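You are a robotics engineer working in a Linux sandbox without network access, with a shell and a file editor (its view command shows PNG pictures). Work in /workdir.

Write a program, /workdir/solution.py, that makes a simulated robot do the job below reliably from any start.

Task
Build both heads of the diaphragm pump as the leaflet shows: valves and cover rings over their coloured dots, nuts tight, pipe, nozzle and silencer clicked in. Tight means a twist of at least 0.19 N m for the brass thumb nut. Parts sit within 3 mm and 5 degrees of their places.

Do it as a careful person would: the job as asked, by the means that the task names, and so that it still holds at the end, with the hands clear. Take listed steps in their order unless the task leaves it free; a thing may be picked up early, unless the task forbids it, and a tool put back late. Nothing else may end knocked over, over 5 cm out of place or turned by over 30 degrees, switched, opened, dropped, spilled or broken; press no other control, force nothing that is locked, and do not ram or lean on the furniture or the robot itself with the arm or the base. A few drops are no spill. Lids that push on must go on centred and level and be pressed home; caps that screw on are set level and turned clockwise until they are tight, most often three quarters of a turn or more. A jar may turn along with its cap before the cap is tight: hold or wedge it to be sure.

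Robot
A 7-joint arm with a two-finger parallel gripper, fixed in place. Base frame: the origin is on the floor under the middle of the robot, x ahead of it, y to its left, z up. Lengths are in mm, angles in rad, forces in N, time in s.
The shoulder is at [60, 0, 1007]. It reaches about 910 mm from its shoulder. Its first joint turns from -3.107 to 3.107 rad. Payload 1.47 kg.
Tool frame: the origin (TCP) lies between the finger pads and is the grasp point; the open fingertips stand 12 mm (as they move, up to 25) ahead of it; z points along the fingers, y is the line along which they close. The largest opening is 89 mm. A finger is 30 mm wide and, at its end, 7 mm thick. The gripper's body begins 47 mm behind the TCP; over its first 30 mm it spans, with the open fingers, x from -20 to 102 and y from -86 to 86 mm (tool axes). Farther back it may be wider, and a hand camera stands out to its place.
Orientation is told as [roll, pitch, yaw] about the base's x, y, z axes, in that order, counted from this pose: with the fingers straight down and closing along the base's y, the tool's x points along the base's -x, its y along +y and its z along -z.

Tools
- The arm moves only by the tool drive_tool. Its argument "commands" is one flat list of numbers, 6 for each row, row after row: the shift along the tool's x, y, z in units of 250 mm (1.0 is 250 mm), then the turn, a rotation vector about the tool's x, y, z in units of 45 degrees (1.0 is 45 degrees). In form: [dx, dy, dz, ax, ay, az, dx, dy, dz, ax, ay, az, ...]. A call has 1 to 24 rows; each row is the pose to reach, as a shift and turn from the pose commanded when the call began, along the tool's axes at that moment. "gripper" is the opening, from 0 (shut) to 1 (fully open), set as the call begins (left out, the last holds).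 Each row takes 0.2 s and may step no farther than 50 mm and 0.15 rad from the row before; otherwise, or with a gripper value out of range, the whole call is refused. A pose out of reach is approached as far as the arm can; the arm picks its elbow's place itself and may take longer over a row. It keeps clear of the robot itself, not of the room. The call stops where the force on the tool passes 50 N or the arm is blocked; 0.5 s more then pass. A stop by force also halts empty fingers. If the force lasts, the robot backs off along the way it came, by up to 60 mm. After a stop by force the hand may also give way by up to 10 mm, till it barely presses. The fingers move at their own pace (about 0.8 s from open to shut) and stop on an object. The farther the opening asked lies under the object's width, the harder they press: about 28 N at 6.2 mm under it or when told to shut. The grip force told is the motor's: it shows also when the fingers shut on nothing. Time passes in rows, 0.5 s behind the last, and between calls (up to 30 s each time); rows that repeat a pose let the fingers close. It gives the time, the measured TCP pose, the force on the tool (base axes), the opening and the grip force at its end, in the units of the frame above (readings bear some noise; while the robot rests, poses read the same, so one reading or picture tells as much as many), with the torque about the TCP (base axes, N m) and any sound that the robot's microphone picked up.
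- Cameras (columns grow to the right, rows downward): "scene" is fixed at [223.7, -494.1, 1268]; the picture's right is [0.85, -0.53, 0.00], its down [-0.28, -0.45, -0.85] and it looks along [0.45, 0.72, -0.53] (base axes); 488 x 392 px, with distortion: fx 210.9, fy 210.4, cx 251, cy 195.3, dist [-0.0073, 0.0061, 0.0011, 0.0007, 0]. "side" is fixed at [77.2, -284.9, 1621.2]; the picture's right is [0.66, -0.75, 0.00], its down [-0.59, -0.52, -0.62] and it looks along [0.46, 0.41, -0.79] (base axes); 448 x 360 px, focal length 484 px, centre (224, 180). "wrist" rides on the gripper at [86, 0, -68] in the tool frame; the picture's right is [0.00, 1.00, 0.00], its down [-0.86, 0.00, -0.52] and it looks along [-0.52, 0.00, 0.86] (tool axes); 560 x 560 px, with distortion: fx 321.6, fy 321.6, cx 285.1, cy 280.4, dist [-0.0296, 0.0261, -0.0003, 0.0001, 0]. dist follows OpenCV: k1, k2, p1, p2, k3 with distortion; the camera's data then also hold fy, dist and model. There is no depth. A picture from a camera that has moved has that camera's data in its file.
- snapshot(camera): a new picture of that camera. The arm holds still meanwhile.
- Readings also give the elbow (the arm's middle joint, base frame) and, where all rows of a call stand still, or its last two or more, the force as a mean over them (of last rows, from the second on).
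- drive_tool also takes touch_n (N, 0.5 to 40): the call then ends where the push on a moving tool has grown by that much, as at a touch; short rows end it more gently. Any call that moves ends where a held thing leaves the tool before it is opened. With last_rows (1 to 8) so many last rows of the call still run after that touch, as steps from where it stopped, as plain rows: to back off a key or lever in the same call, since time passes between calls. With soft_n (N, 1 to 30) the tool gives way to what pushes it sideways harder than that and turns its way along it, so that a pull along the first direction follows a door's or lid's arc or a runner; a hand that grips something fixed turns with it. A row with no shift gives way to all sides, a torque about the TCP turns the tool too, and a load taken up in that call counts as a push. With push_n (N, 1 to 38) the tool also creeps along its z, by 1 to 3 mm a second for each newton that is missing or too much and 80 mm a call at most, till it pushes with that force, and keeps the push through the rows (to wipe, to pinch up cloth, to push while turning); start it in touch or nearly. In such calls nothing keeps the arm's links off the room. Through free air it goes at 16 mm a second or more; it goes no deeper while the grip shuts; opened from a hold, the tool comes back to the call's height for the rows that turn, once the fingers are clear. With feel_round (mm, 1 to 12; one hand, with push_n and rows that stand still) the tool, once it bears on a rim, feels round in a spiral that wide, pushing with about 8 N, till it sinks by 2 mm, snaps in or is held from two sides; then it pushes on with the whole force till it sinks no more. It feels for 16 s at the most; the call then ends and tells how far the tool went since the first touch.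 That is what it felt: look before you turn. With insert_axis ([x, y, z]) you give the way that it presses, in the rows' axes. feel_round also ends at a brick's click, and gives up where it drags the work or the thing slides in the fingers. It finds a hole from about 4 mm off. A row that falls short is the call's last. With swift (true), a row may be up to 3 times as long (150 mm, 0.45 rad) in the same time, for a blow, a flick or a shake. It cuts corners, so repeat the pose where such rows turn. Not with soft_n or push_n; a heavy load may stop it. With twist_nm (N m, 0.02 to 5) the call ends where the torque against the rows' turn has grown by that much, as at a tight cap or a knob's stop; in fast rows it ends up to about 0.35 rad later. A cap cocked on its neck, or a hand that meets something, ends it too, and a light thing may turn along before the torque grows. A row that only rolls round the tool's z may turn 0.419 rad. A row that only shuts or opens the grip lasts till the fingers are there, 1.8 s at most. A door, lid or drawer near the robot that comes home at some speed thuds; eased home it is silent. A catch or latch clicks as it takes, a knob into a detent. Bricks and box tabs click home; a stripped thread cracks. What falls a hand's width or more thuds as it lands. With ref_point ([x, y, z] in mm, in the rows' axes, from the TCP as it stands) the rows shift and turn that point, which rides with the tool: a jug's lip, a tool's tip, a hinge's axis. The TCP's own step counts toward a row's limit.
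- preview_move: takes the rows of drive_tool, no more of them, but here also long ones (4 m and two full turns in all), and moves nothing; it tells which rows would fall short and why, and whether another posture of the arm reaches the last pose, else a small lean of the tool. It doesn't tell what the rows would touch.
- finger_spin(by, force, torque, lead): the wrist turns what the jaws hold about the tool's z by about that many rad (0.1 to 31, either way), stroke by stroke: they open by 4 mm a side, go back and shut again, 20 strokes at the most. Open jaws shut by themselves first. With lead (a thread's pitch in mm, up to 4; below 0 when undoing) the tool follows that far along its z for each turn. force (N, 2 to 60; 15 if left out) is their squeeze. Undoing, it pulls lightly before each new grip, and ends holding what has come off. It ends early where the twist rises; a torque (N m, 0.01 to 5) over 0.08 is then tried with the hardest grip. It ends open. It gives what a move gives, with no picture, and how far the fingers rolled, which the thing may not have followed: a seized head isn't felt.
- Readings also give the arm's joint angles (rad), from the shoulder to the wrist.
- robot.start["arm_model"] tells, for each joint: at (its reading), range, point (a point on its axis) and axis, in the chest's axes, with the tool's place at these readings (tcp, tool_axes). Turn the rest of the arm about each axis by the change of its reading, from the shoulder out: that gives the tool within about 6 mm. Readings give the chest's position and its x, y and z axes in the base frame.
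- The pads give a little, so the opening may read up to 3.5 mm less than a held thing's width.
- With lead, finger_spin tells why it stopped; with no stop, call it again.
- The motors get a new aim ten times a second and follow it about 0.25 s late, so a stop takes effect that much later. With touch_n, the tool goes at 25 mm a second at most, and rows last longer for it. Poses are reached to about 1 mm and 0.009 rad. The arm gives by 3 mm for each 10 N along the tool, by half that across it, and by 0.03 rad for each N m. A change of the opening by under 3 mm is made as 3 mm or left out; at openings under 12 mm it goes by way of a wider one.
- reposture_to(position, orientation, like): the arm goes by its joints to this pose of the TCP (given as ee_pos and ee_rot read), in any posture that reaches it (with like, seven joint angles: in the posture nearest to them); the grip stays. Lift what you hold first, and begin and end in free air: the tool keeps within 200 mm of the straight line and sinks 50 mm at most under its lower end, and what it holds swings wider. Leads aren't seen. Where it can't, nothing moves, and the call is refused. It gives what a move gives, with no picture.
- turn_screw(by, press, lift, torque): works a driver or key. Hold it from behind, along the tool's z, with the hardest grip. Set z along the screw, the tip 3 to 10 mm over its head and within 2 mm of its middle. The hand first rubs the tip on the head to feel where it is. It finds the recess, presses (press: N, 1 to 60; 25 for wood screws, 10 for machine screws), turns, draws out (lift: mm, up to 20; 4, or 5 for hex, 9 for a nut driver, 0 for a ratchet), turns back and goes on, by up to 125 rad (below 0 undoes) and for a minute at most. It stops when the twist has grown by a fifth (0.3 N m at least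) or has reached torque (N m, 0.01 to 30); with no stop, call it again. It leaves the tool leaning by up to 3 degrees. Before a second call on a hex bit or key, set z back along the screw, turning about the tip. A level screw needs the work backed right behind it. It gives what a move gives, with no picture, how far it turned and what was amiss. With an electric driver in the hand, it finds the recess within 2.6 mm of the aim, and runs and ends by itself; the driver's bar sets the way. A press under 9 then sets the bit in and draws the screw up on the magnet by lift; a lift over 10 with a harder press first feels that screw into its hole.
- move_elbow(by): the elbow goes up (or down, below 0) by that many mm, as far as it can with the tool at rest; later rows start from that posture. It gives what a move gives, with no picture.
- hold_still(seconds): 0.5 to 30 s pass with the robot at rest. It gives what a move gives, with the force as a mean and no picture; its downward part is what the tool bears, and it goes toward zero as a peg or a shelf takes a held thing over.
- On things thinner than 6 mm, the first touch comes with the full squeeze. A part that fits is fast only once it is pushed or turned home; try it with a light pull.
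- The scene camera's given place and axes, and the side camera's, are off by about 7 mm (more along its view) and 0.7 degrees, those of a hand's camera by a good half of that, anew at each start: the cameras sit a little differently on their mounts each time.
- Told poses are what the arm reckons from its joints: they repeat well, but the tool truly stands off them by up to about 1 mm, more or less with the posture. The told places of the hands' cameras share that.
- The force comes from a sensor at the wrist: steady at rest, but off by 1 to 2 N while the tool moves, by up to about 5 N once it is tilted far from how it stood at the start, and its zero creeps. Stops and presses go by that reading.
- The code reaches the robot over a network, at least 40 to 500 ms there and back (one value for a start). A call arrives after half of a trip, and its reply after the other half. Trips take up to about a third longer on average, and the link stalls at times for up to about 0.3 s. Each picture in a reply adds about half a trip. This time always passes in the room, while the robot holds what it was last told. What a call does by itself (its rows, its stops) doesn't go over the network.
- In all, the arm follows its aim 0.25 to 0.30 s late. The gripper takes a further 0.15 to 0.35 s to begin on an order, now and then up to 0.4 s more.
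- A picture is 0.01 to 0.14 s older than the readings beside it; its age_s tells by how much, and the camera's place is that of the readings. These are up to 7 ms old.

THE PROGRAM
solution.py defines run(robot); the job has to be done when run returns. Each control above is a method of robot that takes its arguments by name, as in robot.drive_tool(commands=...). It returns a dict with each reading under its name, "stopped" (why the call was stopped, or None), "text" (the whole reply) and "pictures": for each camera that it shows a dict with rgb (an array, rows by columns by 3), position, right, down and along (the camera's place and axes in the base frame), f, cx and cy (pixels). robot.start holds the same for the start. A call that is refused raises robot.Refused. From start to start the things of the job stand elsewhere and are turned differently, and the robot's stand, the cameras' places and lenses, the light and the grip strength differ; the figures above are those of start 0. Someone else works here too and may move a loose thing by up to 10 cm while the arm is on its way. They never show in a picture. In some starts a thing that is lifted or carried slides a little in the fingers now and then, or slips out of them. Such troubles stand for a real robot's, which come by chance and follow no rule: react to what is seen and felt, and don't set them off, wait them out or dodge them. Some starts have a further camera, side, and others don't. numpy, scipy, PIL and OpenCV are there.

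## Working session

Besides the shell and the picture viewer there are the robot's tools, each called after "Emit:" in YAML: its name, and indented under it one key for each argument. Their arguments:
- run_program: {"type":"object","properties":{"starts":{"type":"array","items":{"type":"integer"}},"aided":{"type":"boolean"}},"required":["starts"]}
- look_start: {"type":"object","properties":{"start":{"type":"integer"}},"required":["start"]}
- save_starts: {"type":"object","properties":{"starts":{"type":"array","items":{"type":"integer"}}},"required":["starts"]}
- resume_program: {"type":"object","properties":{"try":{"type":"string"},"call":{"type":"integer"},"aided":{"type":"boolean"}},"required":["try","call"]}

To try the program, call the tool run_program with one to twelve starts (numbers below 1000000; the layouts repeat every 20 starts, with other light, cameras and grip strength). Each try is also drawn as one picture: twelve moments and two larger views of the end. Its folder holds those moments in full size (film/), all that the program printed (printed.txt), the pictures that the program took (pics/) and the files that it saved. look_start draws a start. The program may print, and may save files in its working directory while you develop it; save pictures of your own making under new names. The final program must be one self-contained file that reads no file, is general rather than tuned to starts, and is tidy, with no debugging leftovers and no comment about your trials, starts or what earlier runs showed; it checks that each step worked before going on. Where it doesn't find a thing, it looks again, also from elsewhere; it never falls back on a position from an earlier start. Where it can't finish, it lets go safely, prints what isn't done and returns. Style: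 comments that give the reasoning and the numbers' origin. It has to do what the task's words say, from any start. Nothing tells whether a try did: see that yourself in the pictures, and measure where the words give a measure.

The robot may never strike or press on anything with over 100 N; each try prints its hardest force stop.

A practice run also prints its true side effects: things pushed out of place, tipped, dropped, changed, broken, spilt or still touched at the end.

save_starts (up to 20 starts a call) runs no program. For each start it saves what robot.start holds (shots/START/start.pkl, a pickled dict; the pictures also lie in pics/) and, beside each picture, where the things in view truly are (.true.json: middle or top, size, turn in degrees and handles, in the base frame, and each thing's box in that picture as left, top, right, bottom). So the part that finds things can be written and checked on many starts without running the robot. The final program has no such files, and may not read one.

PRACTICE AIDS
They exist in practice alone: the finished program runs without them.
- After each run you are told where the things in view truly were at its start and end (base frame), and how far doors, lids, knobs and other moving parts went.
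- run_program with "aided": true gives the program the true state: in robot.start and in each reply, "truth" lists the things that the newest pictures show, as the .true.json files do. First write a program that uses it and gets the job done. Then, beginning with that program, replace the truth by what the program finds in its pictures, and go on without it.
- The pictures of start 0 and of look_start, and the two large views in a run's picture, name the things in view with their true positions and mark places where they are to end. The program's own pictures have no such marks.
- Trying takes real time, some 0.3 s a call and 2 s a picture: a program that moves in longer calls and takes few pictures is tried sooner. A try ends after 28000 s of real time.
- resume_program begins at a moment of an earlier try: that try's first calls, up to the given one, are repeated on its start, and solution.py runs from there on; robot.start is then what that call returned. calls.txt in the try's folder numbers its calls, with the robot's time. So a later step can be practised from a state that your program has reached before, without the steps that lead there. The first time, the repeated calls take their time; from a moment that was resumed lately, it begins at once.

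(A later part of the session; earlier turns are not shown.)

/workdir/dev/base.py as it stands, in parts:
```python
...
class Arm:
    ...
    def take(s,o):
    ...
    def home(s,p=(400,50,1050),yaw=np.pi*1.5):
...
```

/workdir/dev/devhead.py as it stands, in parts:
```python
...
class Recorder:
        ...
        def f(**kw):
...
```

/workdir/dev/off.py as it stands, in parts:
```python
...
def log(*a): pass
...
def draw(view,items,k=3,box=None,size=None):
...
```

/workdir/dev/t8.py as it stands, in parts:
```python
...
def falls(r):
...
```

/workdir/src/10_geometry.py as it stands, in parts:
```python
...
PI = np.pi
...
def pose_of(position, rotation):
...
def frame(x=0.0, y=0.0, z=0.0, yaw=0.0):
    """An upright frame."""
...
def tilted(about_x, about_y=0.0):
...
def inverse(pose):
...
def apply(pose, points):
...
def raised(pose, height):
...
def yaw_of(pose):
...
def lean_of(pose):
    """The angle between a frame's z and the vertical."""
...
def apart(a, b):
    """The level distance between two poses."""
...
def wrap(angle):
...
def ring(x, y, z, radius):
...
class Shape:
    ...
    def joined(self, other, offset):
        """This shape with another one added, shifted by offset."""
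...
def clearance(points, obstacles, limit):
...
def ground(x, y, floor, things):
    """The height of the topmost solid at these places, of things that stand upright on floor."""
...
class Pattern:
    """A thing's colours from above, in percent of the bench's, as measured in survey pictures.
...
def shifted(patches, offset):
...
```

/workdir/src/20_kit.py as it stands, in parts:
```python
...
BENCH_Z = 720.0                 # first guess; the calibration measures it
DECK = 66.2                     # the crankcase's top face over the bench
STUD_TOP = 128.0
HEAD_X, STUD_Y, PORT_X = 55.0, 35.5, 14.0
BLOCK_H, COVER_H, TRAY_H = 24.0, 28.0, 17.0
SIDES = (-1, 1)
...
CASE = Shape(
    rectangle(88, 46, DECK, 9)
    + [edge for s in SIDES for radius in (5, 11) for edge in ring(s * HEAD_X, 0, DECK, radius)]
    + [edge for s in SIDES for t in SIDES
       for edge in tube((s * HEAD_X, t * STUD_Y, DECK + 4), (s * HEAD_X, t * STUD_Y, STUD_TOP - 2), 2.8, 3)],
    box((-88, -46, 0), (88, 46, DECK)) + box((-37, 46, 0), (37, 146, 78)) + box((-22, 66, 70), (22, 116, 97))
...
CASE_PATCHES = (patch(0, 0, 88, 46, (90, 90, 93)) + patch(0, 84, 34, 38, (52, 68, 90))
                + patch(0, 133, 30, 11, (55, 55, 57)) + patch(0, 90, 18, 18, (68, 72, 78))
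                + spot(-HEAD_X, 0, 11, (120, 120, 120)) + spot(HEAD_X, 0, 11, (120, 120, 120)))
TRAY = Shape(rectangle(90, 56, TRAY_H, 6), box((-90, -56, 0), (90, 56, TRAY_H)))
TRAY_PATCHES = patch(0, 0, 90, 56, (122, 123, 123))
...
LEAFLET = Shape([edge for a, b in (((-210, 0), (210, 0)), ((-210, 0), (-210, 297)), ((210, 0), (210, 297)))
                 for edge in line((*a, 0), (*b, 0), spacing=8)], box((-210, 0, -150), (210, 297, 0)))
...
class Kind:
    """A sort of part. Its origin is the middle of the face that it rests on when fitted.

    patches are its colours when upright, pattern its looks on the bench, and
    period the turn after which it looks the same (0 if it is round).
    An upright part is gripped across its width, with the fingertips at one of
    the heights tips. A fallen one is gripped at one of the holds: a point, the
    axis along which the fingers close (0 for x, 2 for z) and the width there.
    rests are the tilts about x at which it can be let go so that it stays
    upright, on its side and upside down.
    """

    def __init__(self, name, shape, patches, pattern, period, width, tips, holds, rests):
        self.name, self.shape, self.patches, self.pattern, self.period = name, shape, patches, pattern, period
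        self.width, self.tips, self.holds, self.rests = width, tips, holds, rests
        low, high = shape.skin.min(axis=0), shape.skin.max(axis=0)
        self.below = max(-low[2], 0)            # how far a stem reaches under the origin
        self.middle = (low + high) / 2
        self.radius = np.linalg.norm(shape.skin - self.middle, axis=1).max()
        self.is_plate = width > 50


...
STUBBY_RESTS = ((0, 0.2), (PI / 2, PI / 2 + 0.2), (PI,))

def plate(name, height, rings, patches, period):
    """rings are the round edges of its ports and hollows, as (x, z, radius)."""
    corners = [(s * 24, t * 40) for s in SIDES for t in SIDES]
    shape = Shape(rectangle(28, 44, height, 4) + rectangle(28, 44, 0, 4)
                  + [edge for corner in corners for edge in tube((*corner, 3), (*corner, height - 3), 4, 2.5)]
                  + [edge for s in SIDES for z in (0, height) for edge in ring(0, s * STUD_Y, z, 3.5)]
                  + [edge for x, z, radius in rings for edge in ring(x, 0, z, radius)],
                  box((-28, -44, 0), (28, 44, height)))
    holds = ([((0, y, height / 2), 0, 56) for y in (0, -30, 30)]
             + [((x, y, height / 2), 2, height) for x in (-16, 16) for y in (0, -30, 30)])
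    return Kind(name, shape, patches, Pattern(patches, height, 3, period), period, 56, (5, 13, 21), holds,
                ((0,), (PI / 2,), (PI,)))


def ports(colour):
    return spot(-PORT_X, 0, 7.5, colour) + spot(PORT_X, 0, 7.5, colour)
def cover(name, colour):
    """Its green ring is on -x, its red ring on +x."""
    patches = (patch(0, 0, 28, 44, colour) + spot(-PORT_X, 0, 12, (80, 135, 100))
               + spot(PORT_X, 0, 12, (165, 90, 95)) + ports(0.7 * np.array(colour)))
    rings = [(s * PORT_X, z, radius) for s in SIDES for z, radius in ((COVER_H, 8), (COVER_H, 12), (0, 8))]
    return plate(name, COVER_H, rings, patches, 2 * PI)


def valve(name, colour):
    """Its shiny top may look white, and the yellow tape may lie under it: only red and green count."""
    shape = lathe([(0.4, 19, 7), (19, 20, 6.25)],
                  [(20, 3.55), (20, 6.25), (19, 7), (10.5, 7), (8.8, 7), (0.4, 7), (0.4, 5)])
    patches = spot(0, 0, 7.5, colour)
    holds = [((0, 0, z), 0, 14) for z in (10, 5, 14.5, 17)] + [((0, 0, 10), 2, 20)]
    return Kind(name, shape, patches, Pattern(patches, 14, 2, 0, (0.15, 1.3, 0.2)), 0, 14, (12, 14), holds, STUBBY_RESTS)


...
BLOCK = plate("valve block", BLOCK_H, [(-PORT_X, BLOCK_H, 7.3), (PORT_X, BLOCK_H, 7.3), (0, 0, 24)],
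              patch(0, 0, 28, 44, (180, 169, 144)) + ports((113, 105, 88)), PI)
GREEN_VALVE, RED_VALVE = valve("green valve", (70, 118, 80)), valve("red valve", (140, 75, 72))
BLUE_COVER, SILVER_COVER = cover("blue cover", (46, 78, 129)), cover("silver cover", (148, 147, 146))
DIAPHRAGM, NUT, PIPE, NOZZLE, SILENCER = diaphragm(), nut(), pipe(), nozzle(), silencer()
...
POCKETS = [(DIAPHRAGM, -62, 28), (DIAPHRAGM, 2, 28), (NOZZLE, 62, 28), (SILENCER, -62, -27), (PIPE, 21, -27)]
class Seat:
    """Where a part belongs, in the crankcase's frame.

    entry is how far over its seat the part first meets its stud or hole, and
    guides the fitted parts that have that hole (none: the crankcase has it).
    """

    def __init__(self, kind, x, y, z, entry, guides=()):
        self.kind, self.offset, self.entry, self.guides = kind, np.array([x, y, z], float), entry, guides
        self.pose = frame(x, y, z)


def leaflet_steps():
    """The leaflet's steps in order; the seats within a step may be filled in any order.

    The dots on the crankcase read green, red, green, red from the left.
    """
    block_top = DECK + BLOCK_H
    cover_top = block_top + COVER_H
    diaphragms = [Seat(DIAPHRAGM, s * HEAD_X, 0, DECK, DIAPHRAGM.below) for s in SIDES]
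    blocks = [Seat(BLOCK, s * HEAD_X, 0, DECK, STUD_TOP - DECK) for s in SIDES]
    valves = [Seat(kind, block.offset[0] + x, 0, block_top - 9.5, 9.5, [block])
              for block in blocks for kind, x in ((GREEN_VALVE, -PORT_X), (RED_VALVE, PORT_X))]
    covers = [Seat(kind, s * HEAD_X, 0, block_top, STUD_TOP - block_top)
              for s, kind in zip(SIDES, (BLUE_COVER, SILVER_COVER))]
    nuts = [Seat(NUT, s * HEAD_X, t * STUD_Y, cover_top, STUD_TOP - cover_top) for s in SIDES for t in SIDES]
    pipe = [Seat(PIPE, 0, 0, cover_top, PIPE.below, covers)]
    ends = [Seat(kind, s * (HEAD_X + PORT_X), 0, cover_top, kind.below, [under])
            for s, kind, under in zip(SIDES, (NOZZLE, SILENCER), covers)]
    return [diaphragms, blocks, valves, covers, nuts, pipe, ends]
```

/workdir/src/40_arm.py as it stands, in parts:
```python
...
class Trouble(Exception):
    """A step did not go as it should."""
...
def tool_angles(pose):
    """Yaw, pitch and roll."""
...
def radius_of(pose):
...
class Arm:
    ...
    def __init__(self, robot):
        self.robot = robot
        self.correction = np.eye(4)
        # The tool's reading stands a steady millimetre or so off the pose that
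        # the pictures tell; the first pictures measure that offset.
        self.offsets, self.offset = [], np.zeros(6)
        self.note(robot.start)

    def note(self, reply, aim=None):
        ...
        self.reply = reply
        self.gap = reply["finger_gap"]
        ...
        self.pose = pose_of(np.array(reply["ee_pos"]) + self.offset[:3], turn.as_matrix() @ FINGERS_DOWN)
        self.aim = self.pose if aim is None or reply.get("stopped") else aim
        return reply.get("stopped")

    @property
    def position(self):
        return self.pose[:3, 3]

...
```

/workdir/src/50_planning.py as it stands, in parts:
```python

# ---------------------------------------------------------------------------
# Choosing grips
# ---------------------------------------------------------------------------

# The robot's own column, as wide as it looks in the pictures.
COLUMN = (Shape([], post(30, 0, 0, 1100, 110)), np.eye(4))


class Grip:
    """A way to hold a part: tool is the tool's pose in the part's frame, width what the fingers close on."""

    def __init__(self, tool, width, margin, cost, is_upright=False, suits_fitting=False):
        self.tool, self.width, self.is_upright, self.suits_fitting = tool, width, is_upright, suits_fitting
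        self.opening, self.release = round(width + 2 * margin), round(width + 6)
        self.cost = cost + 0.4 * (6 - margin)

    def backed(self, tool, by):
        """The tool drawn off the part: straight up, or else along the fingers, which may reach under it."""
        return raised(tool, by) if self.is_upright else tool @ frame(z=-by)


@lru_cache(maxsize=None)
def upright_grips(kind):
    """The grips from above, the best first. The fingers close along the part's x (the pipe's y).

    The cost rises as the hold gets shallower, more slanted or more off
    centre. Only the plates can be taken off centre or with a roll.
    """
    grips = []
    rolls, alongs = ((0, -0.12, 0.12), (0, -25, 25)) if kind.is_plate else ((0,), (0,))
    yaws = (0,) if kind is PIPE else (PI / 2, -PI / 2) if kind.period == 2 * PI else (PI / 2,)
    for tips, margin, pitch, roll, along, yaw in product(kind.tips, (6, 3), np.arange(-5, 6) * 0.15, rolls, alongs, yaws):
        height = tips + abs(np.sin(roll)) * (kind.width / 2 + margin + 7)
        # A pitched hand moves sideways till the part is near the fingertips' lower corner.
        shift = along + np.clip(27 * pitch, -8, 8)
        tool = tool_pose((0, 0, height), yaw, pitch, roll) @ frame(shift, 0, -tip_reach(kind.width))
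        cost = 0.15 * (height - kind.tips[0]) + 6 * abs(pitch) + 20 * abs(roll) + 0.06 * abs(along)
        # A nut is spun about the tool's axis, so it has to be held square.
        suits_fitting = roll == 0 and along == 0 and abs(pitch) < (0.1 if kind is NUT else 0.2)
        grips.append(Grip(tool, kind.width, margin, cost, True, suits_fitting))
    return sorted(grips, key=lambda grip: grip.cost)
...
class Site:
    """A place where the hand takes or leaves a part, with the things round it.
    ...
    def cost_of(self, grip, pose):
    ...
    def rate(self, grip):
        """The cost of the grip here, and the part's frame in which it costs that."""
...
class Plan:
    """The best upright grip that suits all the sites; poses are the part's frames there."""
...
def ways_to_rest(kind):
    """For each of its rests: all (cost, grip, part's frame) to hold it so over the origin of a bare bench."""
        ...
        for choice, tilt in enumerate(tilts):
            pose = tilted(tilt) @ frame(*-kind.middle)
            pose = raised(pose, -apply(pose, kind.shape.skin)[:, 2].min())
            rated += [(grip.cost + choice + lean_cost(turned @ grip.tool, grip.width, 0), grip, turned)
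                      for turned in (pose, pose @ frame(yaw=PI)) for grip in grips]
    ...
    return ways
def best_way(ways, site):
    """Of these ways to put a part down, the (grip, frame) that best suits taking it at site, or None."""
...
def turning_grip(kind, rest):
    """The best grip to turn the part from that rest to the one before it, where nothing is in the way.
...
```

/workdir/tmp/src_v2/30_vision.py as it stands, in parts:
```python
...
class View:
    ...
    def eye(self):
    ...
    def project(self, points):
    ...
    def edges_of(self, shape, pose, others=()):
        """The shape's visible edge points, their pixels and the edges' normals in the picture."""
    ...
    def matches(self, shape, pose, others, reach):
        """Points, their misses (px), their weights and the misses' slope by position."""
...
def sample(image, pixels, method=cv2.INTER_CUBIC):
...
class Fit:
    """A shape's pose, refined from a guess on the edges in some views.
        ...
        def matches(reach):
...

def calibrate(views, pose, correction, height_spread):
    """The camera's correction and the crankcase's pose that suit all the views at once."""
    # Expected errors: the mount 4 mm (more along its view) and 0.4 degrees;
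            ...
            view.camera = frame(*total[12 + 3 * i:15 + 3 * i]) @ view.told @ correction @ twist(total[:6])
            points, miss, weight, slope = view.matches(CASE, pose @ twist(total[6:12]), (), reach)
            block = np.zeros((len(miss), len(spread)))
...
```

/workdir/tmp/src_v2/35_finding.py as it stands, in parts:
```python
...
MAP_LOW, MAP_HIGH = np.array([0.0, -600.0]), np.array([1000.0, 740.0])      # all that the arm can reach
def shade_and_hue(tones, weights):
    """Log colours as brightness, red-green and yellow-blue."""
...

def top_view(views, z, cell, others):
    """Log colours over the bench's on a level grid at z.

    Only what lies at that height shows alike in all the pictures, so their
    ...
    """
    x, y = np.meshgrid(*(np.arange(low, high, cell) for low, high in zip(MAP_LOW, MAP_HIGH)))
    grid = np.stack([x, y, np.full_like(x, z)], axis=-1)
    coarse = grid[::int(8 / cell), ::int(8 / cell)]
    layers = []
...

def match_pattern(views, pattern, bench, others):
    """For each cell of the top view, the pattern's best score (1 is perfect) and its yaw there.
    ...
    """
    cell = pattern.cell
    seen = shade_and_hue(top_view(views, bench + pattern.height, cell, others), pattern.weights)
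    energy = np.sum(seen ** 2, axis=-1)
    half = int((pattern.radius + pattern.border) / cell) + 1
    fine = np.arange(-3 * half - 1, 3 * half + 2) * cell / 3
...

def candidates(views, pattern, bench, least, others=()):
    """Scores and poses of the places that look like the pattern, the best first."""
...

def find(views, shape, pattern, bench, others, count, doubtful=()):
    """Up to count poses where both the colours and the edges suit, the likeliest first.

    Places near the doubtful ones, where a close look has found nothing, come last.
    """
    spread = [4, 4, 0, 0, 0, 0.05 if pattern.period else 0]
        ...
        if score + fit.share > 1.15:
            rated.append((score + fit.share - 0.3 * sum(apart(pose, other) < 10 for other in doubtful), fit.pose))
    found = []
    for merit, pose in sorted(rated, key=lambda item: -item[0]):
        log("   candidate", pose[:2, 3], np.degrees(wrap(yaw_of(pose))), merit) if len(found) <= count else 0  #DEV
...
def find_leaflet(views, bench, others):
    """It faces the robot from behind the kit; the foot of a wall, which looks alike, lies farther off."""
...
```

```bash
cd /workdir && python3 - <<'E'
p='src/35_finding.py'; s=open(p).read()
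s=s.replace('''def top_view(views, z, cell, others):
    """Log colours over the bench's on a level grid at z.
''','''def top_view(views, bench, pattern, others, supports):
    """Log colours over the bench's, on a grid at the pattern's height over the bench and the supports.
''')
s=s.replace('''    x, y = np.meshgrid(*(np.arange(low, high, cell) for low, high in zip(MAP_LOW, MAP_HIGH)))
    grid = np.stack([x, y, np.full_like(x, z)], axis=-1)
''','''    cell = pattern.cell
    x, y = np.meshgrid(*(np.arange(low, high, cell) for low, high in zip(MAP_LOW, MAP_HIGH)))
    grid = np.stack([x, y, ground(x, y, bench, supports) + pattern.height], axis=-1)
''')
s=s.replace("def match_pattern(views, pattern, bench, others):","def match_pattern(views, pattern, bench, others, supports=()):")
s=s.replace("top_view(views, bench + pattern.height, cell, others)","top_view(views, bench, pattern, others, supports)")
a=s.index('def candidates('); b=s.index('def find(views')
s=s[:a]+'''def peaks(scores, yaws, pattern, bench, least):
    """Scores and poses of the local best matches, the best first."""
    size = 2 * int(min(pattern.radius, 25) / pattern.cell) + 1
    rows, columns = np.nonzero((scores > least) & (scores == cv2.dilate(scores, np.ones((size, size)))))
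    found = [(scores[row, column], frame(*MAP_LOW + pattern.cell * np.array([column, row]), bench, yaws[row, column]))
             for row, column in zip(rows, columns)]
    return sorted(found, key=itemgetter(0), reverse=True)


def candidates(views, pattern, bench, least, others=()):
    return peaks(*match_pattern(views, pattern, bench, others), pattern, bench, least)


'''+s[b:]
s+='''

# ---------------------------------------------------------------------------
# Finding how a part lies, whichever way it has fallen
# ---------------------------------------------------------------------------

def edge_maps(view, blur):
    """For eight directions: how near each pixel is to an edge across it; 1 on the edge, fading over blur px."""
    across, down = (cv2.Sobel(view.tones, cv2.CV_32F, *order) for order in ((1, 0), (0, 1)))
    slope = np.sqrt(np.mean((across + 1j * down) ** 2, axis=2))
    # Sobel's weights sum to 8; slopes of 3 are grain.
    edges = cv2.Canny(np.int16(slope.real), np.int16(slope.imag), 8 * 3, 8 * 5, L2gradient=True) > 0
    maps = []
    for direction in np.arange(8) * PI / 8:
        suits = edges & (np.abs(np.cos(np.angle(slope) - direction)) > np.cos(0.35))
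        maps.append(np.exp(-0.5 * (cv2.distanceTransform(np.uint8(~suits), cv2.DIST_L2, 3) / blur) ** 2))
    return np.array(maps)


def resting(kind, attitude):
    """The part in that attitude, touching the plane z = 0 with its middle over the origin."""
    pose = attitude @ frame(*-kind.middle)
    return raised(pose, -apply(pose, kind.shape.skin)[:, 2].min())


def attitudes(kind):
    """A round part may point anywhere; the others lie on one of their faces, or lean a little from it."""
    step = min(0.3, 7 / kind.radius)
    if not kind.period:
        return [frame(yaw=yaw) @ tilted(tilt) for tilt in np.linspace(0, PI, 13)
                for yaw in np.arange(0, 2 * PI, step / max(np.sin(tilt), 0.01))]
    faces = [tilted(tilts[0]) for tilts in kind.rests] + [tilted(0, PI / 2)] * kind.is_plate
    return [frame(yaw=yaw) @ tilted(*lean) @ face for face in faces for yaw in np.arange(0, 2 * PI, step)
            for lean in ((0, 0), (0.3, 0), (-0.3, 0), (0, 0.3), (0, -0.3))]


def rough_poses(views, kind, foot):
    """The poses near foot, a point on the part's support, that put most of its edges near the pictures' edges."""
    step = 1.5 + kind.radius / 12
    shifts = step * np.array(list(product(range(-4, 5), range(-4, 5), range(-1, 5))))
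    maps = [edge_maps(view, 0.5 * step * view.focal[0] / np.linalg.norm(view.eye - foot)) for view in views]
    offsets = [np.rint(view.project(foot + shifts) - view.project(foot)).astype(int) for view in views]
    rated = []
    for attitude in attitudes(kind):
        pose, total, count = frame(*foot) @ resting(kind, attitude), 0, 0
        for view, nearness, offset in zip(views, maps, offsets):
            _, pixels, normals = view.edges_of(kind.shape, pose)
            direction = np.rint(np.arctan2(normals[:, 1], normals[:, 0]) * 8 / PI).astype(int) % 8
            rows, columns = nearness.shape[1:]
            index = (direction * rows * columns + np.rint(pixels).astype(int) @ (1, columns))[:, None]
            total += nearness.take(index + offset @ (1, columns), mode="clip").sum(axis=0)
            count += len(pixels)
        rated.append((total.max() / max(count, 1), frame(*shifts[total.argmax()]) @ pose))
    return [pose for _, pose in sorted(rated, key=itemgetter(0), reverse=True)[:16]]


def level_pivot(kind, pose):
    """A level frame at the part's middle, given in the part's own."""
    return inverse(pose) @ frame(*apply(pose, kind.middle), yaw_of(pose))


def locate(views, kind, foot, others):
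    """The best fit of the part near foot. A part and its upside-down twin differ only by a few edges, so both are tried."""
    def fitted(pose):
        return Fit(views, kind.shape, pose, [3, 3, 3, 0.2, 0.2, 0.2], others, frame(*kind.middle), (6, 4, 3, 2, 1.5))

    def hits_over_misses(fit):
        return fit.count * (fit.share - 0.6)

    best = max(map(fitted, rough_poses(views, kind, foot)), key=hits_over_misses)
    flipped = fitted(best.pose @ frame(*kind.middle) @ tilted(PI) @ frame(*-kind.middle))
    log("   located", kind.name, [(apply(f.pose, kind.middle), round(np.degrees(lean_of(f.pose))), round(float(f.share), 2), f.count) for f in (best, flipped)])  #DEV
    return max(best, flipped, key=hits_over_misses)
'''
open(p,'w').write(s)
p='src/50_planning.py'; s=open(p).read()
s=s.replace('''            pose = tilted(tilt) @ frame(*-kind.middle)
            pose = raised(pose, -apply(pose, kind.shape.skin)[:, 2].min())
''','''            pose = resting(kind, tilted(tilt))
''')
open(p,'w').write(s)
E
cat > dev/t10.py <<'E'
import sys,time; sys.path.insert(0,'/workdir/dev')
import off
from off import *
from t8 import falls
off.log=print
K={k.name:k for k in (GREEN_VALVE,RED_VALVE,NUT,BLOCK,BLUE_COVER,PIPE,NOZZLE,SILENCER,DIAPHRAGM)}
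ims=[]
for r in ('018_start105','018_start111'):
    for name,vs in falls(r):
        if len(vs)<2: continue
        t=vs[-1][1]; kind=K[name]; V=[v for v,_ in vs[1:]]
        c=np.array(t['centre'],float); foot=np.r_[c[:2]+np.random.randn(2)*2.5,737 if t['foot_top_z'][0]>735 else 720]
        t0=time.time(); f=locate(V,kind,foot,[])
        print('TRUE',c,t['tilt'],'found',apply(f.pose,kind.middle)-c,round(np.degrees(lean_of(f.pose))),round(time.time()-t0,1))
        w=kind.radius*3.6
        for v in V[1:2]:
            u=v.project(c); ims.append(draw(v,[(kind.shape,f.pose)],8 if w<100 else 3,(u[0]-w/2,u[1]-w/2,w),260))
while len(ims)%5: ims.append(ims[0]*0)
cv2.imwrite('/workdir/tmp/a.png',np.vstack([np.hstack(ims[i:i+5]) for i in range(0,len(ims),5)]))
E
python3 dev/t10.py
```

```text
   located green valve [(array([503.16, 242.79, 730.84]), 1, 0.82, 575), (array([503.09, 242.39, 730.  ]), 178, 0.79, 500)]
TRUE [502. 244. 730.] 0 found [ 1.16 -1.21  0.84] 1 1.4
   located red valve [(array([461.34,  38.11, 727.31]), 92, 0.86, 567), (array([461.34,  37.61, 727.43]), 92, 0.81, 565)]
TRUE [460.  39. 727.] 90 found [ 1.34 -0.89  0.31] 92 1.3
   located red valve [(array([423.1 , 101.51, 730.21]), 178, 0.8, 504), (array([422.99, 101.91, 731.08]), 1, 0.76, 592)]
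TRUE [422. 103. 730.] 0 found [ 1.1  -1.49  0.21] 178 1.3
   located thumb nut [(array([611.4 , 448.21, 728.52]), 178, 0.87, 490), (array([611.35, 448.25, 724.41]), 1, 0.81, 390)]
TRUE [610. 450. 727.] 180 found [ 1.4  -1.79  1.52] 178 1.2
   located pipe [(array([525.27, 117.76, 735.3 ]), 107, 0.81, 1140), (array([524.66, 117.39, 737.38]), 60, 0.29, 1007)]
TRUE [527. 118. 736.] 103 found [-1.73 -0.24 -0.7 ] 107 4.0
   located diaphragm [(array([649.43, 137.94, 749.43]), 0, 0.84, 824), (array([649.43, 137.83, 752.29]), 179, 0.71, 593)]
TRUE [650. 138. 748.] 0 found [-0.57 -0.06  1.43] 0 1.6
   located green valve [(array([544.7 , 221.6 , 728.03]), 94, 0.83, 557), (array([544.81, 222.13, 728.16]), 91, 0.78, 568)]
TRUE [545. 222. 727.] 90 found [-0.3  -0.4   1.03] 94 1.3
   located green valve [(array([443.8 ,  22.29, 727.45]), 91, 0.75, 569), (array([444.36,  21.73, 727.24]), 91, 0.69, 574)]
TRUE [445.  22. 727.] 90 found [-1.2   0.29  0.45] 91 1.2
   located red valve [(array([701.11, 147.13, 728.01]), 92, 0.88, 575), (array([700.5 , 147.01, 728.07]), 92, 0.86, 578)]
TRUE [702. 147. 727.] 90 found [-0.89  0.13  1.01] 92 1.3
   located thumb nut [(array([ 474.99, -113.28,  727.98]), 0, 0.94, 383), (array([ 475.04, -113.4 ,  731.81]), 176, 0.67, 497)]
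TRUE [ 476. -113.  727.] 0 found [-1.01 -0.28  0.98] 0 1.1
   located thumb nut [(array([568.72, 118.04, 745.  ]), 1, 0.95, 388), (array([568.86, 117.86, 748.37]), 178, 0.66, 472)]
TRUE [569. 118. 744.] 0 found [-0.28  0.04  1.  ] 1 1.1
   located thumb nut [(array([669.38, 343.95, 728.36]), 177, 0.85, 497), (array([669.31, 344.1 , 724.53]), 0, 0.82, 384)]
TRUE [670. 344. 727.] 180 found [-0.62 -0.05  1.36] 177 1.2
   located thumb nut [(array([555.42, 142.73, 732.97]), 69, 0.81, 452), (array([554.65, 142.32, 732.48]), 116, 0.61, 470)]
TRUE [556. 143. 732.] 67 found [-0.58 -0.27  0.97] 69 1.1
   located blue cover [(array([ 578.99, -282.58,  734.38]), 0, 0.92, 1137), (array([ 579.01, -282.54,  734.21]), 180, 0.89, 813)]
TRUE [ 580. -283.  734.] 0 found [-1.01  0.42  0.38] 0 5.6
```

View /workdir/tmp/a.png

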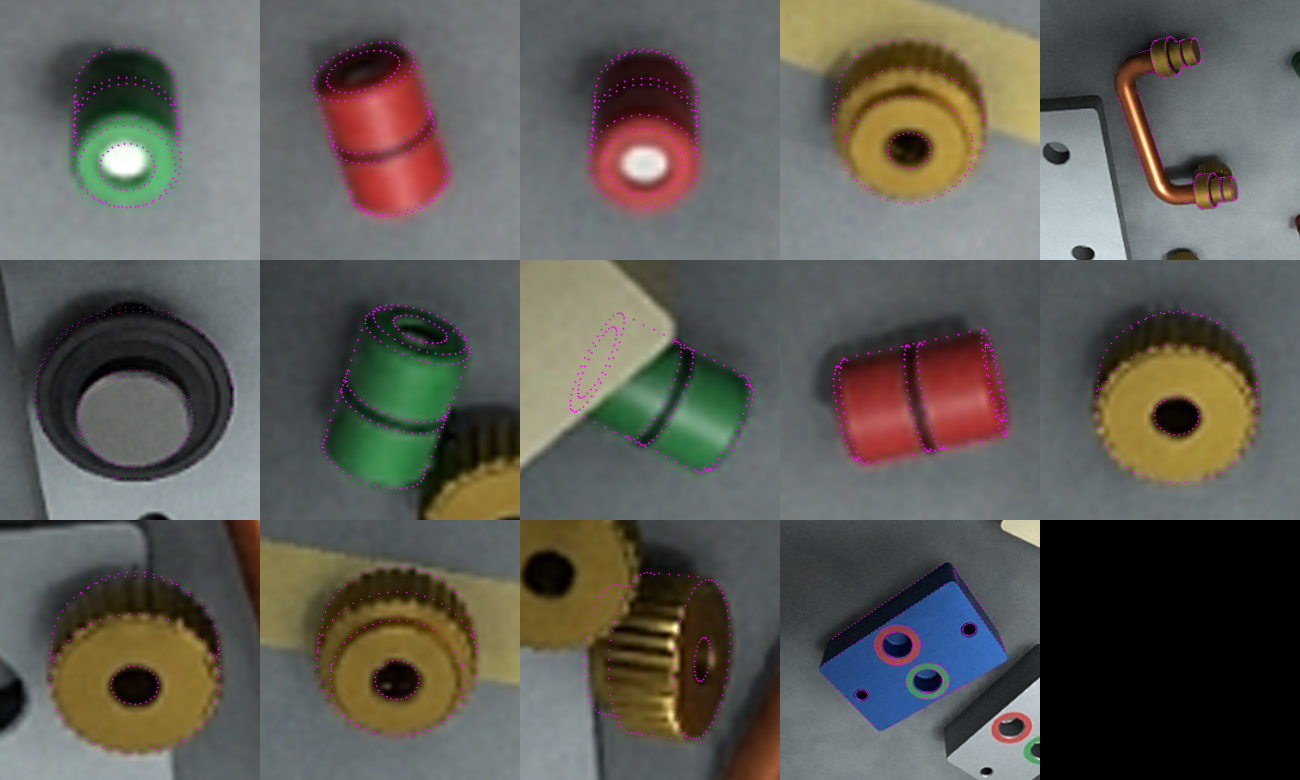

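```bash
cd /workdir && python3 - <<'E'
p='src/30_vision.py'; s=open(p).read()
s=s.replace('''def calibrate(views, pose, correction, height_spread):
    """The camera's correction and the crankcase's pose that suit all the views at once."""''','''def calibrate(views, shape, pose, correction, height_spread):
    """The camera's correction and the pump's pose that suit all the views at once, and the share of edges found.

    The views keep the cameras so found.
    """''').replace("view.matches(CASE, pose @","view.matches(shape, pose @")
open(p,'w').write(s)

p='src/35_finding.py'; s=open(p).read()
s=s.replace('''def find(views, shape, pattern, bench, others, count, doubtful=()):
    """Up to count poses where both the colours and the edges suit, the likeliest first.

    Places near the doubtful ones, where a close look has found nothing, come last.
    """''','''def find(views, shape, pattern, bench, others, count):
    """Up to count upright poses where both the colours and the edges suit, the likeliest first."""''')
s=s.replace("rated.append((score + fit.share - 0.3 * sum(apart(pose, other) < 10 for other in doubtful), fit.pose))","rated.append((score + fit.share, fit.pose))")
s=s.replace("sorted(rated, key=lambda item: -item[0])","sorted(rated, key=itemgetter(0), reverse=True)")
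s=s.replace('''def rough_poses(views, kind, foot):
    """The poses near foot, a point on the part's support, that put most of its edges near the pictures' edges."""''','''def rough_poses(views, kind, foot, taken):
    """The poses that put most of the part's edges near the pictures' edges.

    They lie round foot, a point on its support; it may also have sunk into a
    hole. taken are the middles of other parts, which it must not be mistaken for.
    """''').replace("range(-1, 5))))","range(-5, 5))))")
s=s.replace('''        rated.append((total.max() / max''','''        total *= np.linalg.norm(apply(pose, kind.middle) + shifts[:, None] - taken, axis=2).min(axis=1, initial=9) >= 9
        rated.append((total.max() / max''')
s=s.replace("def locate(views, kind, foot, others):","def locate(views, kind, foot, others, taken):").replace("rough_poses(views, kind, foot))","rough_poses(views, kind, foot, taken))")
s+='''

def settled(kind, pose, bench):
    """The pose without a fit's noise: a face that is nearly level is level, and what nearly touches the bench does."""
    # A round part's x is made level.
    turn = (pose if kind.period else frame(yaw=np.arctan2(pose[0, 2], -pose[1, 2])) @ tilted(lean_of(pose)))[:3, :3]
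    up = max([*turn.T, *-turn.T], key=itemgetter(2))
    if up[2] > np.cos(0.1):
        turn = Rotation.from_rotvec(np.cross(up, (0, 0, 1))).as_matrix() @ turn
    pose = pose_of(apply(pose, kind.middle) - turn @ kind.middle, turn)
    gap = foot_of(kind, pose)[2] - bench
    return raised(pose, -gap) if gap < 2.5 else pose


def foot_of(kind, pose):
    """The point under the part's middle that is as low as its lowest."""
    return np.r_[apply(pose, kind.middle)[:2], apply(pose, kind.shape.skin)[:, 2].min()]


def colours_suit(views, kind, pose):
    """Whether the part's red marks look redder than the bench, and its green marks greener, taken together."""
    redness = 0
    for points, sign in kind.marks:
        for view in views:
            colours = sample(view.rgb, view.project(apply(pose, points))[None], cv2.INTER_LINEAR)
            redness += sign * np.mean(shade_and_hue(np.log(colours + 8), (1, 1, 1))[..., 1])
    return redness >= 0
'''
s=s.replace("Whether the part's red marks look redder than the bench, and its green marks greener, taken together.","Whether the part's red marks look red and its green marks green, taken together.")
open(p,'w').write(s)

p='src/20_kit.py'; s=open(p).read()
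s=s.replace('''    upright, on its side and upside down.
    """

    def __init__(self, name, shape, patches, pattern, period, width, tips, holds, rests):''','''    upright, on its side and upside down. marks are points that look red (1) or green (-1).
    """

    def __init__(self, name, shape, patches, pattern, period, width, tips, holds, rests, marks=()):''').replace("self.width, self.tips, self.holds, self.rests = width, tips, holds, rests","self.width, self.tips, self.holds, self.rests, self.marks = width, tips, holds, rests, marks")
s=s.replace("def plate(name, height, rings, patches, period):","def plate(name, height, rings, patches, period, marks=()):").replace("((0,), (PI / 2,), (PI,)))\n\n\ndef ports","((0,), (PI / 2,), (PI,)), marks)\n\n\ndef ports")
s=s.replace("    return plate(name, COVER_H, rings, patches, 2 * PI)","    marks = [(ring(s * PORT_X, 0, COVER_H, 10)[0][0], s) for s in SIDES]\n    return plate(name, COVER_H, rings, patches, 2 * PI, marks)")
s=s.replace("0, 14, (12, 14), holds, STUBBY_RESTS)","0, 14, (12, 14), holds,\n                STUBBY_RESTS, [(ring(0, 0, 17, 5.5)[0][0], np.sign(colour[0] - colour[1]))])")
open(p,'w').write(s)

p='src/40_arm.py'; s=open(p).read()
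s=s.replace('''        self.correction = np.eye(4)
        # The tool''','''        self.correction = np.eye(4)
        self.holds = 0          # the width of what is in the fingers
        # The tool''')
s=s.replace('''        self.aim = self.pose if aim is None or reply.get("stopped") else aim
''','''        self.aim = self.pose if aim is None or reply.get("stopped") else aim
        # The pads give by up to 3.5 mm.
        if self.gap < self.holds - 3.5 or "left the tool" in (reply.get("stopped") or ""):
            self.holds = 0
            raise Trouble("the part slipped out of the fingers")
''')
open(p,'w').write(s)
E
cat > src/60_bench.py <<'E'


# ---------------------------------------------------------------------------
# What stands where
# ---------------------------------------------------------------------------

class Part:
    """A part that is not fitted yet; pocket is its place on the tray, as long as it stands there."""

    def __init__(self, kind, pose, pocket=None):
        self.kind, self.pose, self.pocket = kind, pose, pocket

    @property
    def is_upright(self):
        return lean_of(self.pose) < 0.1


def assembly_of(seats):
    shape = CASE
    for seat in seats:
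        shape = shape.joined(seat.kind.shape, seat.offset)
    return shape


class Bench:
    """The poses of the crankcase, the tray, the leaflet and the parts.

    The loose parts' poses are known; the lost ones have the pose where they were last, or None.
    """

    def __init__(self):
        self.steps, self.fitted = leaflet_steps(), []
        self.z, self.case, self.tray, self.leaflets = BENCH_Z, None, None, []
        self.loose, self.lost = [Part(kind, None, np.array([x, y, TRAY_H])) for kind, x, y in POCKETS], []
        self.first_views, self.first_things, self.work_area = None, None, None
        self.searched = []      # places where a close look has found nothing

    def open_seats(self):
        """Those of the first step that is not done."""
        steps = ([seat for seat in step if seat not in self.fitted] for step in self.steps)
        return next((seats for seats in steps if seats), [])

    def things(self, without=None, fitted=None):
        """The shapes and poses of all that the hand can pass over."""
        things = ([(assembly_of(self.fitted if fitted is None else fitted), self.case), (TRAY, self.tray)]
                  + [(part.kind.shape, part.pose) for part in self.loose if part is not without])
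        return [(shape, pose) for shape, pose in things if pose is not None]

    def walls(self):
        """What the hand has to go round."""
        return [(LEAFLET, pose) for pose in self.leaflets] + [COLUMN]

    def obstacles(self, without=None, fitted=None):
        return self.things(without, fitted) + self.walls()

    def middles(self):
        return np.array([apply(part.pose, part.kind.middle) for part in self.loose]
                        + [apply(self.case @ seat.pose, seat.kind.middle) for seat in self.fitted]).reshape(-1, 3)

    def lose(self, part, pose):
        self.loose = [other for other in self.loose if other is not part]
        part.pose, part.pocket = pose, None
        self.lost.append(part)

    def regain(self, part, pose):
        self.lost.remove(part)
        part.pose = pose
        self.loose.append(part)

    # -- Reading a survey ---------------------------------------------------

    def find_case(self, views, correction):
        """Tries where it stood before, then the places that look like it, with the plates that it bears.

        The arm's errors differ with its posture, so each survey gets a camera
        correction of its own, which is returned.
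        """
        plates = [item for seat in self.fitted if seat.kind.is_plate for item in shifted(seat.kind.patches, seat.offset)]
        pattern = Pattern(CASE_PATCHES + plates, DECK + 20 * bool(plates), 4, 2 * PI, (0.6, 1, 1), border=3)
        guesses = [pose for _, pose in candidates(views, pattern, self.z, 0.3)[:40]]
        for guess in guesses if self.case is None else [self.case] + guesses:
            found, case, share = calibrate(views, assembly_of(self.fitted), guess, correction, 1)
            log("   case?", guess[:2, 3], np.degrees(yaw_of(guess)), share, found[:3, 3])  #DEV
            # The pump shows over 0.8 of its edges, other places under 0.3.
            if share > 0.55:
                # A close look is better than a survey, which may be 3 mm off.
                if self.case is None or apart(case, self.case) > 4 or abs(yaw_of(inverse(case) @ self.case)) > 0.02:
                    self.case = frame(*case[:2, 3], self.z, yaw_of(case))
                return found
        raise Trouble("the crankcase was not found")

    def find_tray(self, views):
        """Finds the leaflet, and the tray with the parts that stand in it."""
        others = [(assembly_of(self.fitted), self.case)]
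        self.leaflets = find_leaflet(views, self.z, others) or self.leaflets
        others += self.walls()
        parts, shape, patches = [part for part in self.loose if part.pocket is not None], TRAY, TRAY_PATCHES
        for part in parts:
            shape, patches = shape.joined(part.kind.shape, part.pocket), patches + shifted(part.kind.patches, part.pocket)
        known = Fit(views, shape, self.tray, [3, 3, 0, 0, 0, 0.03], others) if self.tray is not None else None
        found = [known.pose] if known and known.share > 0.6 else find(
            views, shape, Pattern(patches, TRAY_H + 5, 4, 2 * PI), self.z, others, 1)
        if not found:
            raise Trouble("the tray was not found")
        self.tray = found[0]
        for part in parts:
            part.pose = self.tray @ frame(*part.pocket)

    def find_parts(self, views):
        """Finds the parts as they were laid out; the larger go first, since they bear spots like the small ones."""
        wanted = [seat.kind for step in self.steps for seat in step]
        for kind in (BLUE_COVER, SILVER_COVER, BLOCK, NUT, GREEN_VALVE, RED_VALVE):
            log("  find", kind.name)  #DEV
            poses = find(views, kind.shape, kind.pattern, self.z, self.obstacles(), wanted.count(kind))
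            self.loose += [Part(kind, pose) for pose in poses]
            self.lost += [Part(kind, None) for _ in range(wanted.count(kind) - len(poses))]
        self.first_views, self.first_things = views, self.things()
        # Whatever lies within the ring of these things is bench.
        corners = [apply(pose, (s * 210, 0, 0))[:2] for pose in self.leaflets for s in SIDES]
        self.work_area = cv2.convexHull(np.float32([pose[:2, 3] for _, pose in self.first_things] + corners))

    def check_parts(self, views):
        """Gives up the parts that a later survey doesn't show in their places."""
        for part in list(self.loose):
            fit = Fit(views, part.kind.shape, part.pose, [2, 2, 0, 0, 0, 0.02], self.obstacles(part),
                      level_pivot(part.kind, part.pose), (3, 2, 1.5))
            log("   check", part.kind.name, part.pose[:2, 3], fit.step[:2], fit.share, fit.count)  #DEV
            if fit.share < 0.5 or np.linalg.norm(fit.step[:2]) > 4:
                self.lose(part, part.pose)

    def likely_feet(self, views, part):
        """Where to look for a lost part, the likeliest place first.

        That is where its colours show now and didn't at first, on the bench or
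        on top of something, and not far from where it was last.
        """
        pattern, things = part.kind.pattern, self.things()
        scores, yaws = match_pattern(views, pattern, self.z, things + self.walls(), things)
        before = match_pattern(self.first_views, pattern, self.z, self.first_things + self.walls(), self.first_things)[0]
        scores -= 0.5 * np.maximum(cv2.dilate(before, np.ones((5, 5))), 0)
        last = None if part.pose is None else foot_of(part.kind, part.pose)
        rated = [] if last is None else [(0.3, last)]
        for score, pose in peaks(scores, yaws, pattern, self.z, 0.15):
            if radius_of(pose) < 850:
                foot = np.r_[pose[:2, 3], ground(pose[:1, 3], pose[1:2, 3], self.z, things)]
                rated.append((score - (0 if last is None else np.linalg.norm(foot - last) / 800), foot))
        rated = [(score - 0.3 * sum(np.linalg.norm(foot - other) < 8 for other in self.searched), foot)
                 for score, foot in rated]
        log("   likely", part.kind.name, [(round(float(a), 2), b.round().tolist()) for a, b in sorted(rated, key=itemgetter(0), reverse=True)[:5]])  #DEV
        return [foot for _, foot in sorted(rated, key=itemgetter(0), reverse=True)]

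    # -- Choosing the next move ---------------------------------------------

    def site_of(self, part, fitted=None):
        return Site(part.kind, part.pose, self.obstacles(part, fitted), self.z)

    def seat_site(self, seat, part):
        return Site(seat.kind, self.case @ seat.pose, self.obstacles(part), self.z, seat)

    def seat_under(self, part):
        """The open seat that the part has already entered, or None."""
        for seat in self.open_seats():
            off = inverse(self.case @ seat.pose) @ part.pose
            is_turned = part.kind.period and abs(wrap(yaw_of(off) * 2 * PI / part.kind.period)) > 0.2
            if (seat.kind is part.kind and part.is_upright and not is_turned
                    and np.linalg.norm(off[:2, 3]) < 3.5 and off[2, 3] < seat.rest + 2.5):
                return seat
        return None

    def choose(self):
        """A part for an open seat, and the plan to fit it (None if it has to be moved aside first).

        A fallen part goes first; then the one nearest to the crankcase, since the heads will only grow over it.
        """
        seats = self.open_seats()
        parts = sorted((part for part in self.loose if any(seat.kind is part.kind for seat in seats)),
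                       key=lambda part: (part.is_upright, clearance(part.pose[None, :3, 3], [(CASE, self.case)], 1000)))
        if not parts:
            raise Trouble(f"no {seats[0].kind.name} was found")
        options = []
        for part in parts:
            source = self.site_of(part)
            plan = min((Plan([source, self.seat_site(seat, part)]) for seat in seats if seat.kind is part.kind),
                       key=lambda plan: plan.cost)
            if not part.is_upright or plan.grip and plan.grip.cost + source.rate(plan.grip)[0] < 4.5:
                return part, plan if plan.grip else None
            options.append((part, plan))
        part, plan = min(options, key=lambda option: option[1].cost)
        if plan.grip:
            return part, plan
        return min(parts, key=lambda part: Plan([self.site_of(part)]).cost), None

    def crowded_part(self):
        """A part that is clearly easier to take now than when its step comes, or None."""
        for number, step in enumerate(self.steps):
            built = [seat for earlier in self.steps[:number] for seat in earlier]
            for part in self.loose:
                if part.pocket is None and part.kind in [seat.kind for seat in step]:
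                    later = Plan([self.site_of(part, built)]).cost
                    if later > 3 and Plan([self.site_of(part)]).cost < later - 1:
                        return part
        return None

    def free_spots(self, part):
        """Costs and poses of spots with room round them, well inside the work area and easy to reach."""
        obstacles, rated = self.obstacles(part), []
        for x, y in product(range(0, 700, 20), range(-600, 600, 20)):
            spot, inside = frame(x, y, self.z), cv2.pointPolygonTest(self.work_area, (x, y), True)
            if inside > 15 and 280 < radius_of(spot) < 640:
                room = clearance(np.array([[x, y, self.z + 10]]), obstacles, min(inside + 60, 110))
                if room > part.kind.radius + 6:
                    rated.append((0.001 * apart(spot, part.pose) - 0.05 * room, spot))
        spots = []
        for cost, spot in sorted(rated, key=itemgetter(0)):
            if all(apart(spot, other) > 45 for _, other in spots):
                spots.append((cost, spot))
        return spots[:14]

    def onward_cost(self, site, part, rest):
        """How hard the next move is from there: fitting the part, or turning it further."""
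        if rest:
            return site.rate(turning_grip(site.kind, rest))[0]
        seat = next(seat for step in self.steps for seat in step if seat.kind is site.kind and seat not in self.fitted)
        return Plan([site, self.seat_site(seat, part)]).cost

    def plan_aside(self, part):
        """A grip, and the part's frames where it lies and on a free spot; or None if it can't be taken.

        It ends as nearly upright as one grip can turn it.
        """
        source, spots = self.site_of(part), self.free_spots(part)
        for rest, ways in enumerate(ways_to_rest(part.kind)):
            grip, pose = best_way(ways, source) or (None, None)
            if not grip:
                continue
            sites = [(cost, Site(part.kind, spot @ frame(yaw=yaw) @ pose, source.obstacles, self.z))
                     for cost, spot in spots for yaw in np.arange(16) * PI / 8]
            options = sorted(((cost + site.cost_of(grip, site.pose), site) for cost, site in sites), key=itemgetter(0))
            least, best = np.inf, None
            for cost, site in options:
                total = cost + self.onward_cost(site, part, rest) if cost < least else cost
                if total < least:
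                    least, best = total, site
            if best:
                log("   aside plan", rest, least, grip.cost, source.rate(grip)[0], grip.width, [np.degrees(tool_angles(q @ grip.tool)).round() for q in (source.rate(grip)[1], best.pose)])  #DEV
                return grip, source.rate(grip)[1], best.pose
        return None

    def neighbours(self, part):
        """The loose parts that may keep the fingers off it, the nearest first."""
        skin = apply(part.pose, part.kind.shape.skin)
        rated = [(clearance(skin, [(other.kind.shape, other.pose)], 40), other) for other in self.loose]
        return [other for room, other in sorted(rated, key=itemgetter(0)) if room < 40 and other is not part]
E
python3 - <<'E'
p='/workdir/src/20_kit.py'; s=open(p).read()
s=s.replace('''    entry is how far over its seat the part first meets its stud or hole, and
    guides the fitted parts that have that hole (none: the crankcase has it).
    """

    def __init__(self, kind, x, y, z, entry, guides=()):
        self.kind, self.offset, self.entry, self.guides = kind, np.array([x, y, z], float), entry, guides
        self.pose = frame(x, y, z)''','''    entry is how far over its seat the part first meets its stud or hole, and
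    rest how far over it stands till it is screwed or pressed home. guides are
    the fitted parts that have its hole (none: the crankcase has it).
    """

    def __init__(self, kind, x, y, z, entry, guides=(), rest=0.0):
        self.kind, self.entry, self.guides, self.rest = kind, entry, guides, rest
        self.offset, self.pose = np.array([x, y, z], float), frame(x, y, z)''')
s=s.replace("cover_top, STUD_TOP - cover_top) for s in SIDES for t in SIDES]","cover_top, STUD_TOP - cover_top, rest=5.5)\n            for s in SIDES for t in SIDES]").replace("PIPE.below, covers)]","PIPE.below, covers, rest=1)]").replace("kind.below, [under])","kind.below, [under], rest=1)")
open(p,'w').write(s)
E
grep -h -E "^\[[0-9]+\] (PART (pipe|nozzle|sil)|pressed|lowered|felt|SEATED (pipe|nozzle|sil))" runs/017_start78/log.txt runs/017_start66/log.txt | grep -A6 -E "PART (pipe|nozzle|sil)" | cut -c1-130; grep -h spin runs/01[234]*/log.txt | cut -c1-330 | head -8
```

```text
[450] PART silver cover [55.   0.  90.2] 1.439 794.2
[488] lowered [-0.46  0.47 -0.27] [0.4 0.  1. ]
[492] SEATED silver cover [-0.12 -0.45] -0.787 0.909 291
[527] lowered [ 0.04 -0.47  4.85] [-0.4 -0.1  0.7]
[613] lowered [-0.81  0.12  5.27] [-2.6 -0.8  5. ]
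[680] lowered [-0.63  0.44  5.23] [-0.3  0.3  1.1]
[684] PART pipe [  0.    0.  118.2] 0.155 1168.9
[723] felt [-0.97  0.4   0.87] [-0.2  0.5  1.3]
[734] pressed False -0.3 [-2.2 -0.8 16.3]
[759] pressed True -1.3 [-3.2 -1.2 26.5]
[768] SEATED pipe [0.03 0.06] 3.48 0.849 163
[768] PART nozzle [-69.    0.  118.2] 5.929 1293.7
[805] lowered [ 0.45  0.04 10.54] [-0.4  0.2  0.2]
[806] felt [-2.05 -0.86  9.14] [-0.4  0.2  1.9]
[820] pressed False -4.8 [-1.1 -1.2 15.2]
[842] pressed True -5.8 [ 2.   1.8 23.4]
[850] SEATED nozzle [ 0.12 -0.83] 0.824 0.84 55
[850] PART silencer [ 69.    0.  118.2] 1.585 1418.2
[891] lowered [-0.17  0.59  0.85] [-1.6 -0.6  4.4]
[903] pressed False -0.3 [-2.1 -0.7 17.3]
[930] pressed True -1.1 [-2.9 -0.9 26.3]
[939] SEATED silencer [-0.03 -0.12] -0.133 0.837 85
[120] lowered [ 0.78  0.54 -0.4 ] [-0.3  0.3  0.9]
[166] lowered [-0.18 -0.38 -0.07] [ 0.1 -0.2  0.3]
--
[494] PART silver cover [55.   0.  90.2] 1.622 755.3
[536] lowered [-0.23 -0.3   0.01] [-0.2 -0.5  1.7]
[540] SEATED silver cover [-0.49 -0.51] -0.277 0.952 300
[582] lowered [ 0.12 -0.3   6.07] [ 0.8 -0.3  1. ]
[621] felt [-0.79  0.35  4.89] [0.4 0.1 0.5]
[660] lowered [0.25 0.01 6.42] [ 0.  -0.1  1.4]
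[706] PART pipe [  0.    0.  118.2] 0.029 1047.0
[744] felt [-0.36  0.35  1.13] [-0.7  0.1  1.5]
[755] pressed False -0.5 [-1.3 -0.1 16.5]
[782] pressed True -1.5 [-7.1  0.6 30.4]
[791] SEATED pipe [0.01 0.3 ] 3.774 0.801 164
[791] PART nozzle [-69.    0.  118.2] 5.865 1154.7
[833] felt [-1.32  1.06  3.72] [ 0.7 -0.1  0.1]
[844] pressed False -1.8 [-1.8  0.1 15.3]
[856] pressed True -3.5 [-1.6  0.8 13.4]
[864] SEATED nozzle [-0.05 -0.29] -1.039 0.95 54
[864] PART silencer [ 69.    0.  118.2] 1.552 1250.7
[907] lowered [ 0.57 -0.37  3.35] [-0.3  0.1  1. ]
[908] felt [-2.43 -0.07  3.45] [0.3 0.1 0.8]
[920] pressed False -0.9 [-0.8  0.6 15.1]
[933] lowered [-0.11 -0.42  1.86] [ 0.2 -0.1  1.2]
[947] pressed True -1.5 [-1.1 -0.2 16.2]
[955] SEATED silencer [-0.19 -0.07] -0.802 0.889 85
```

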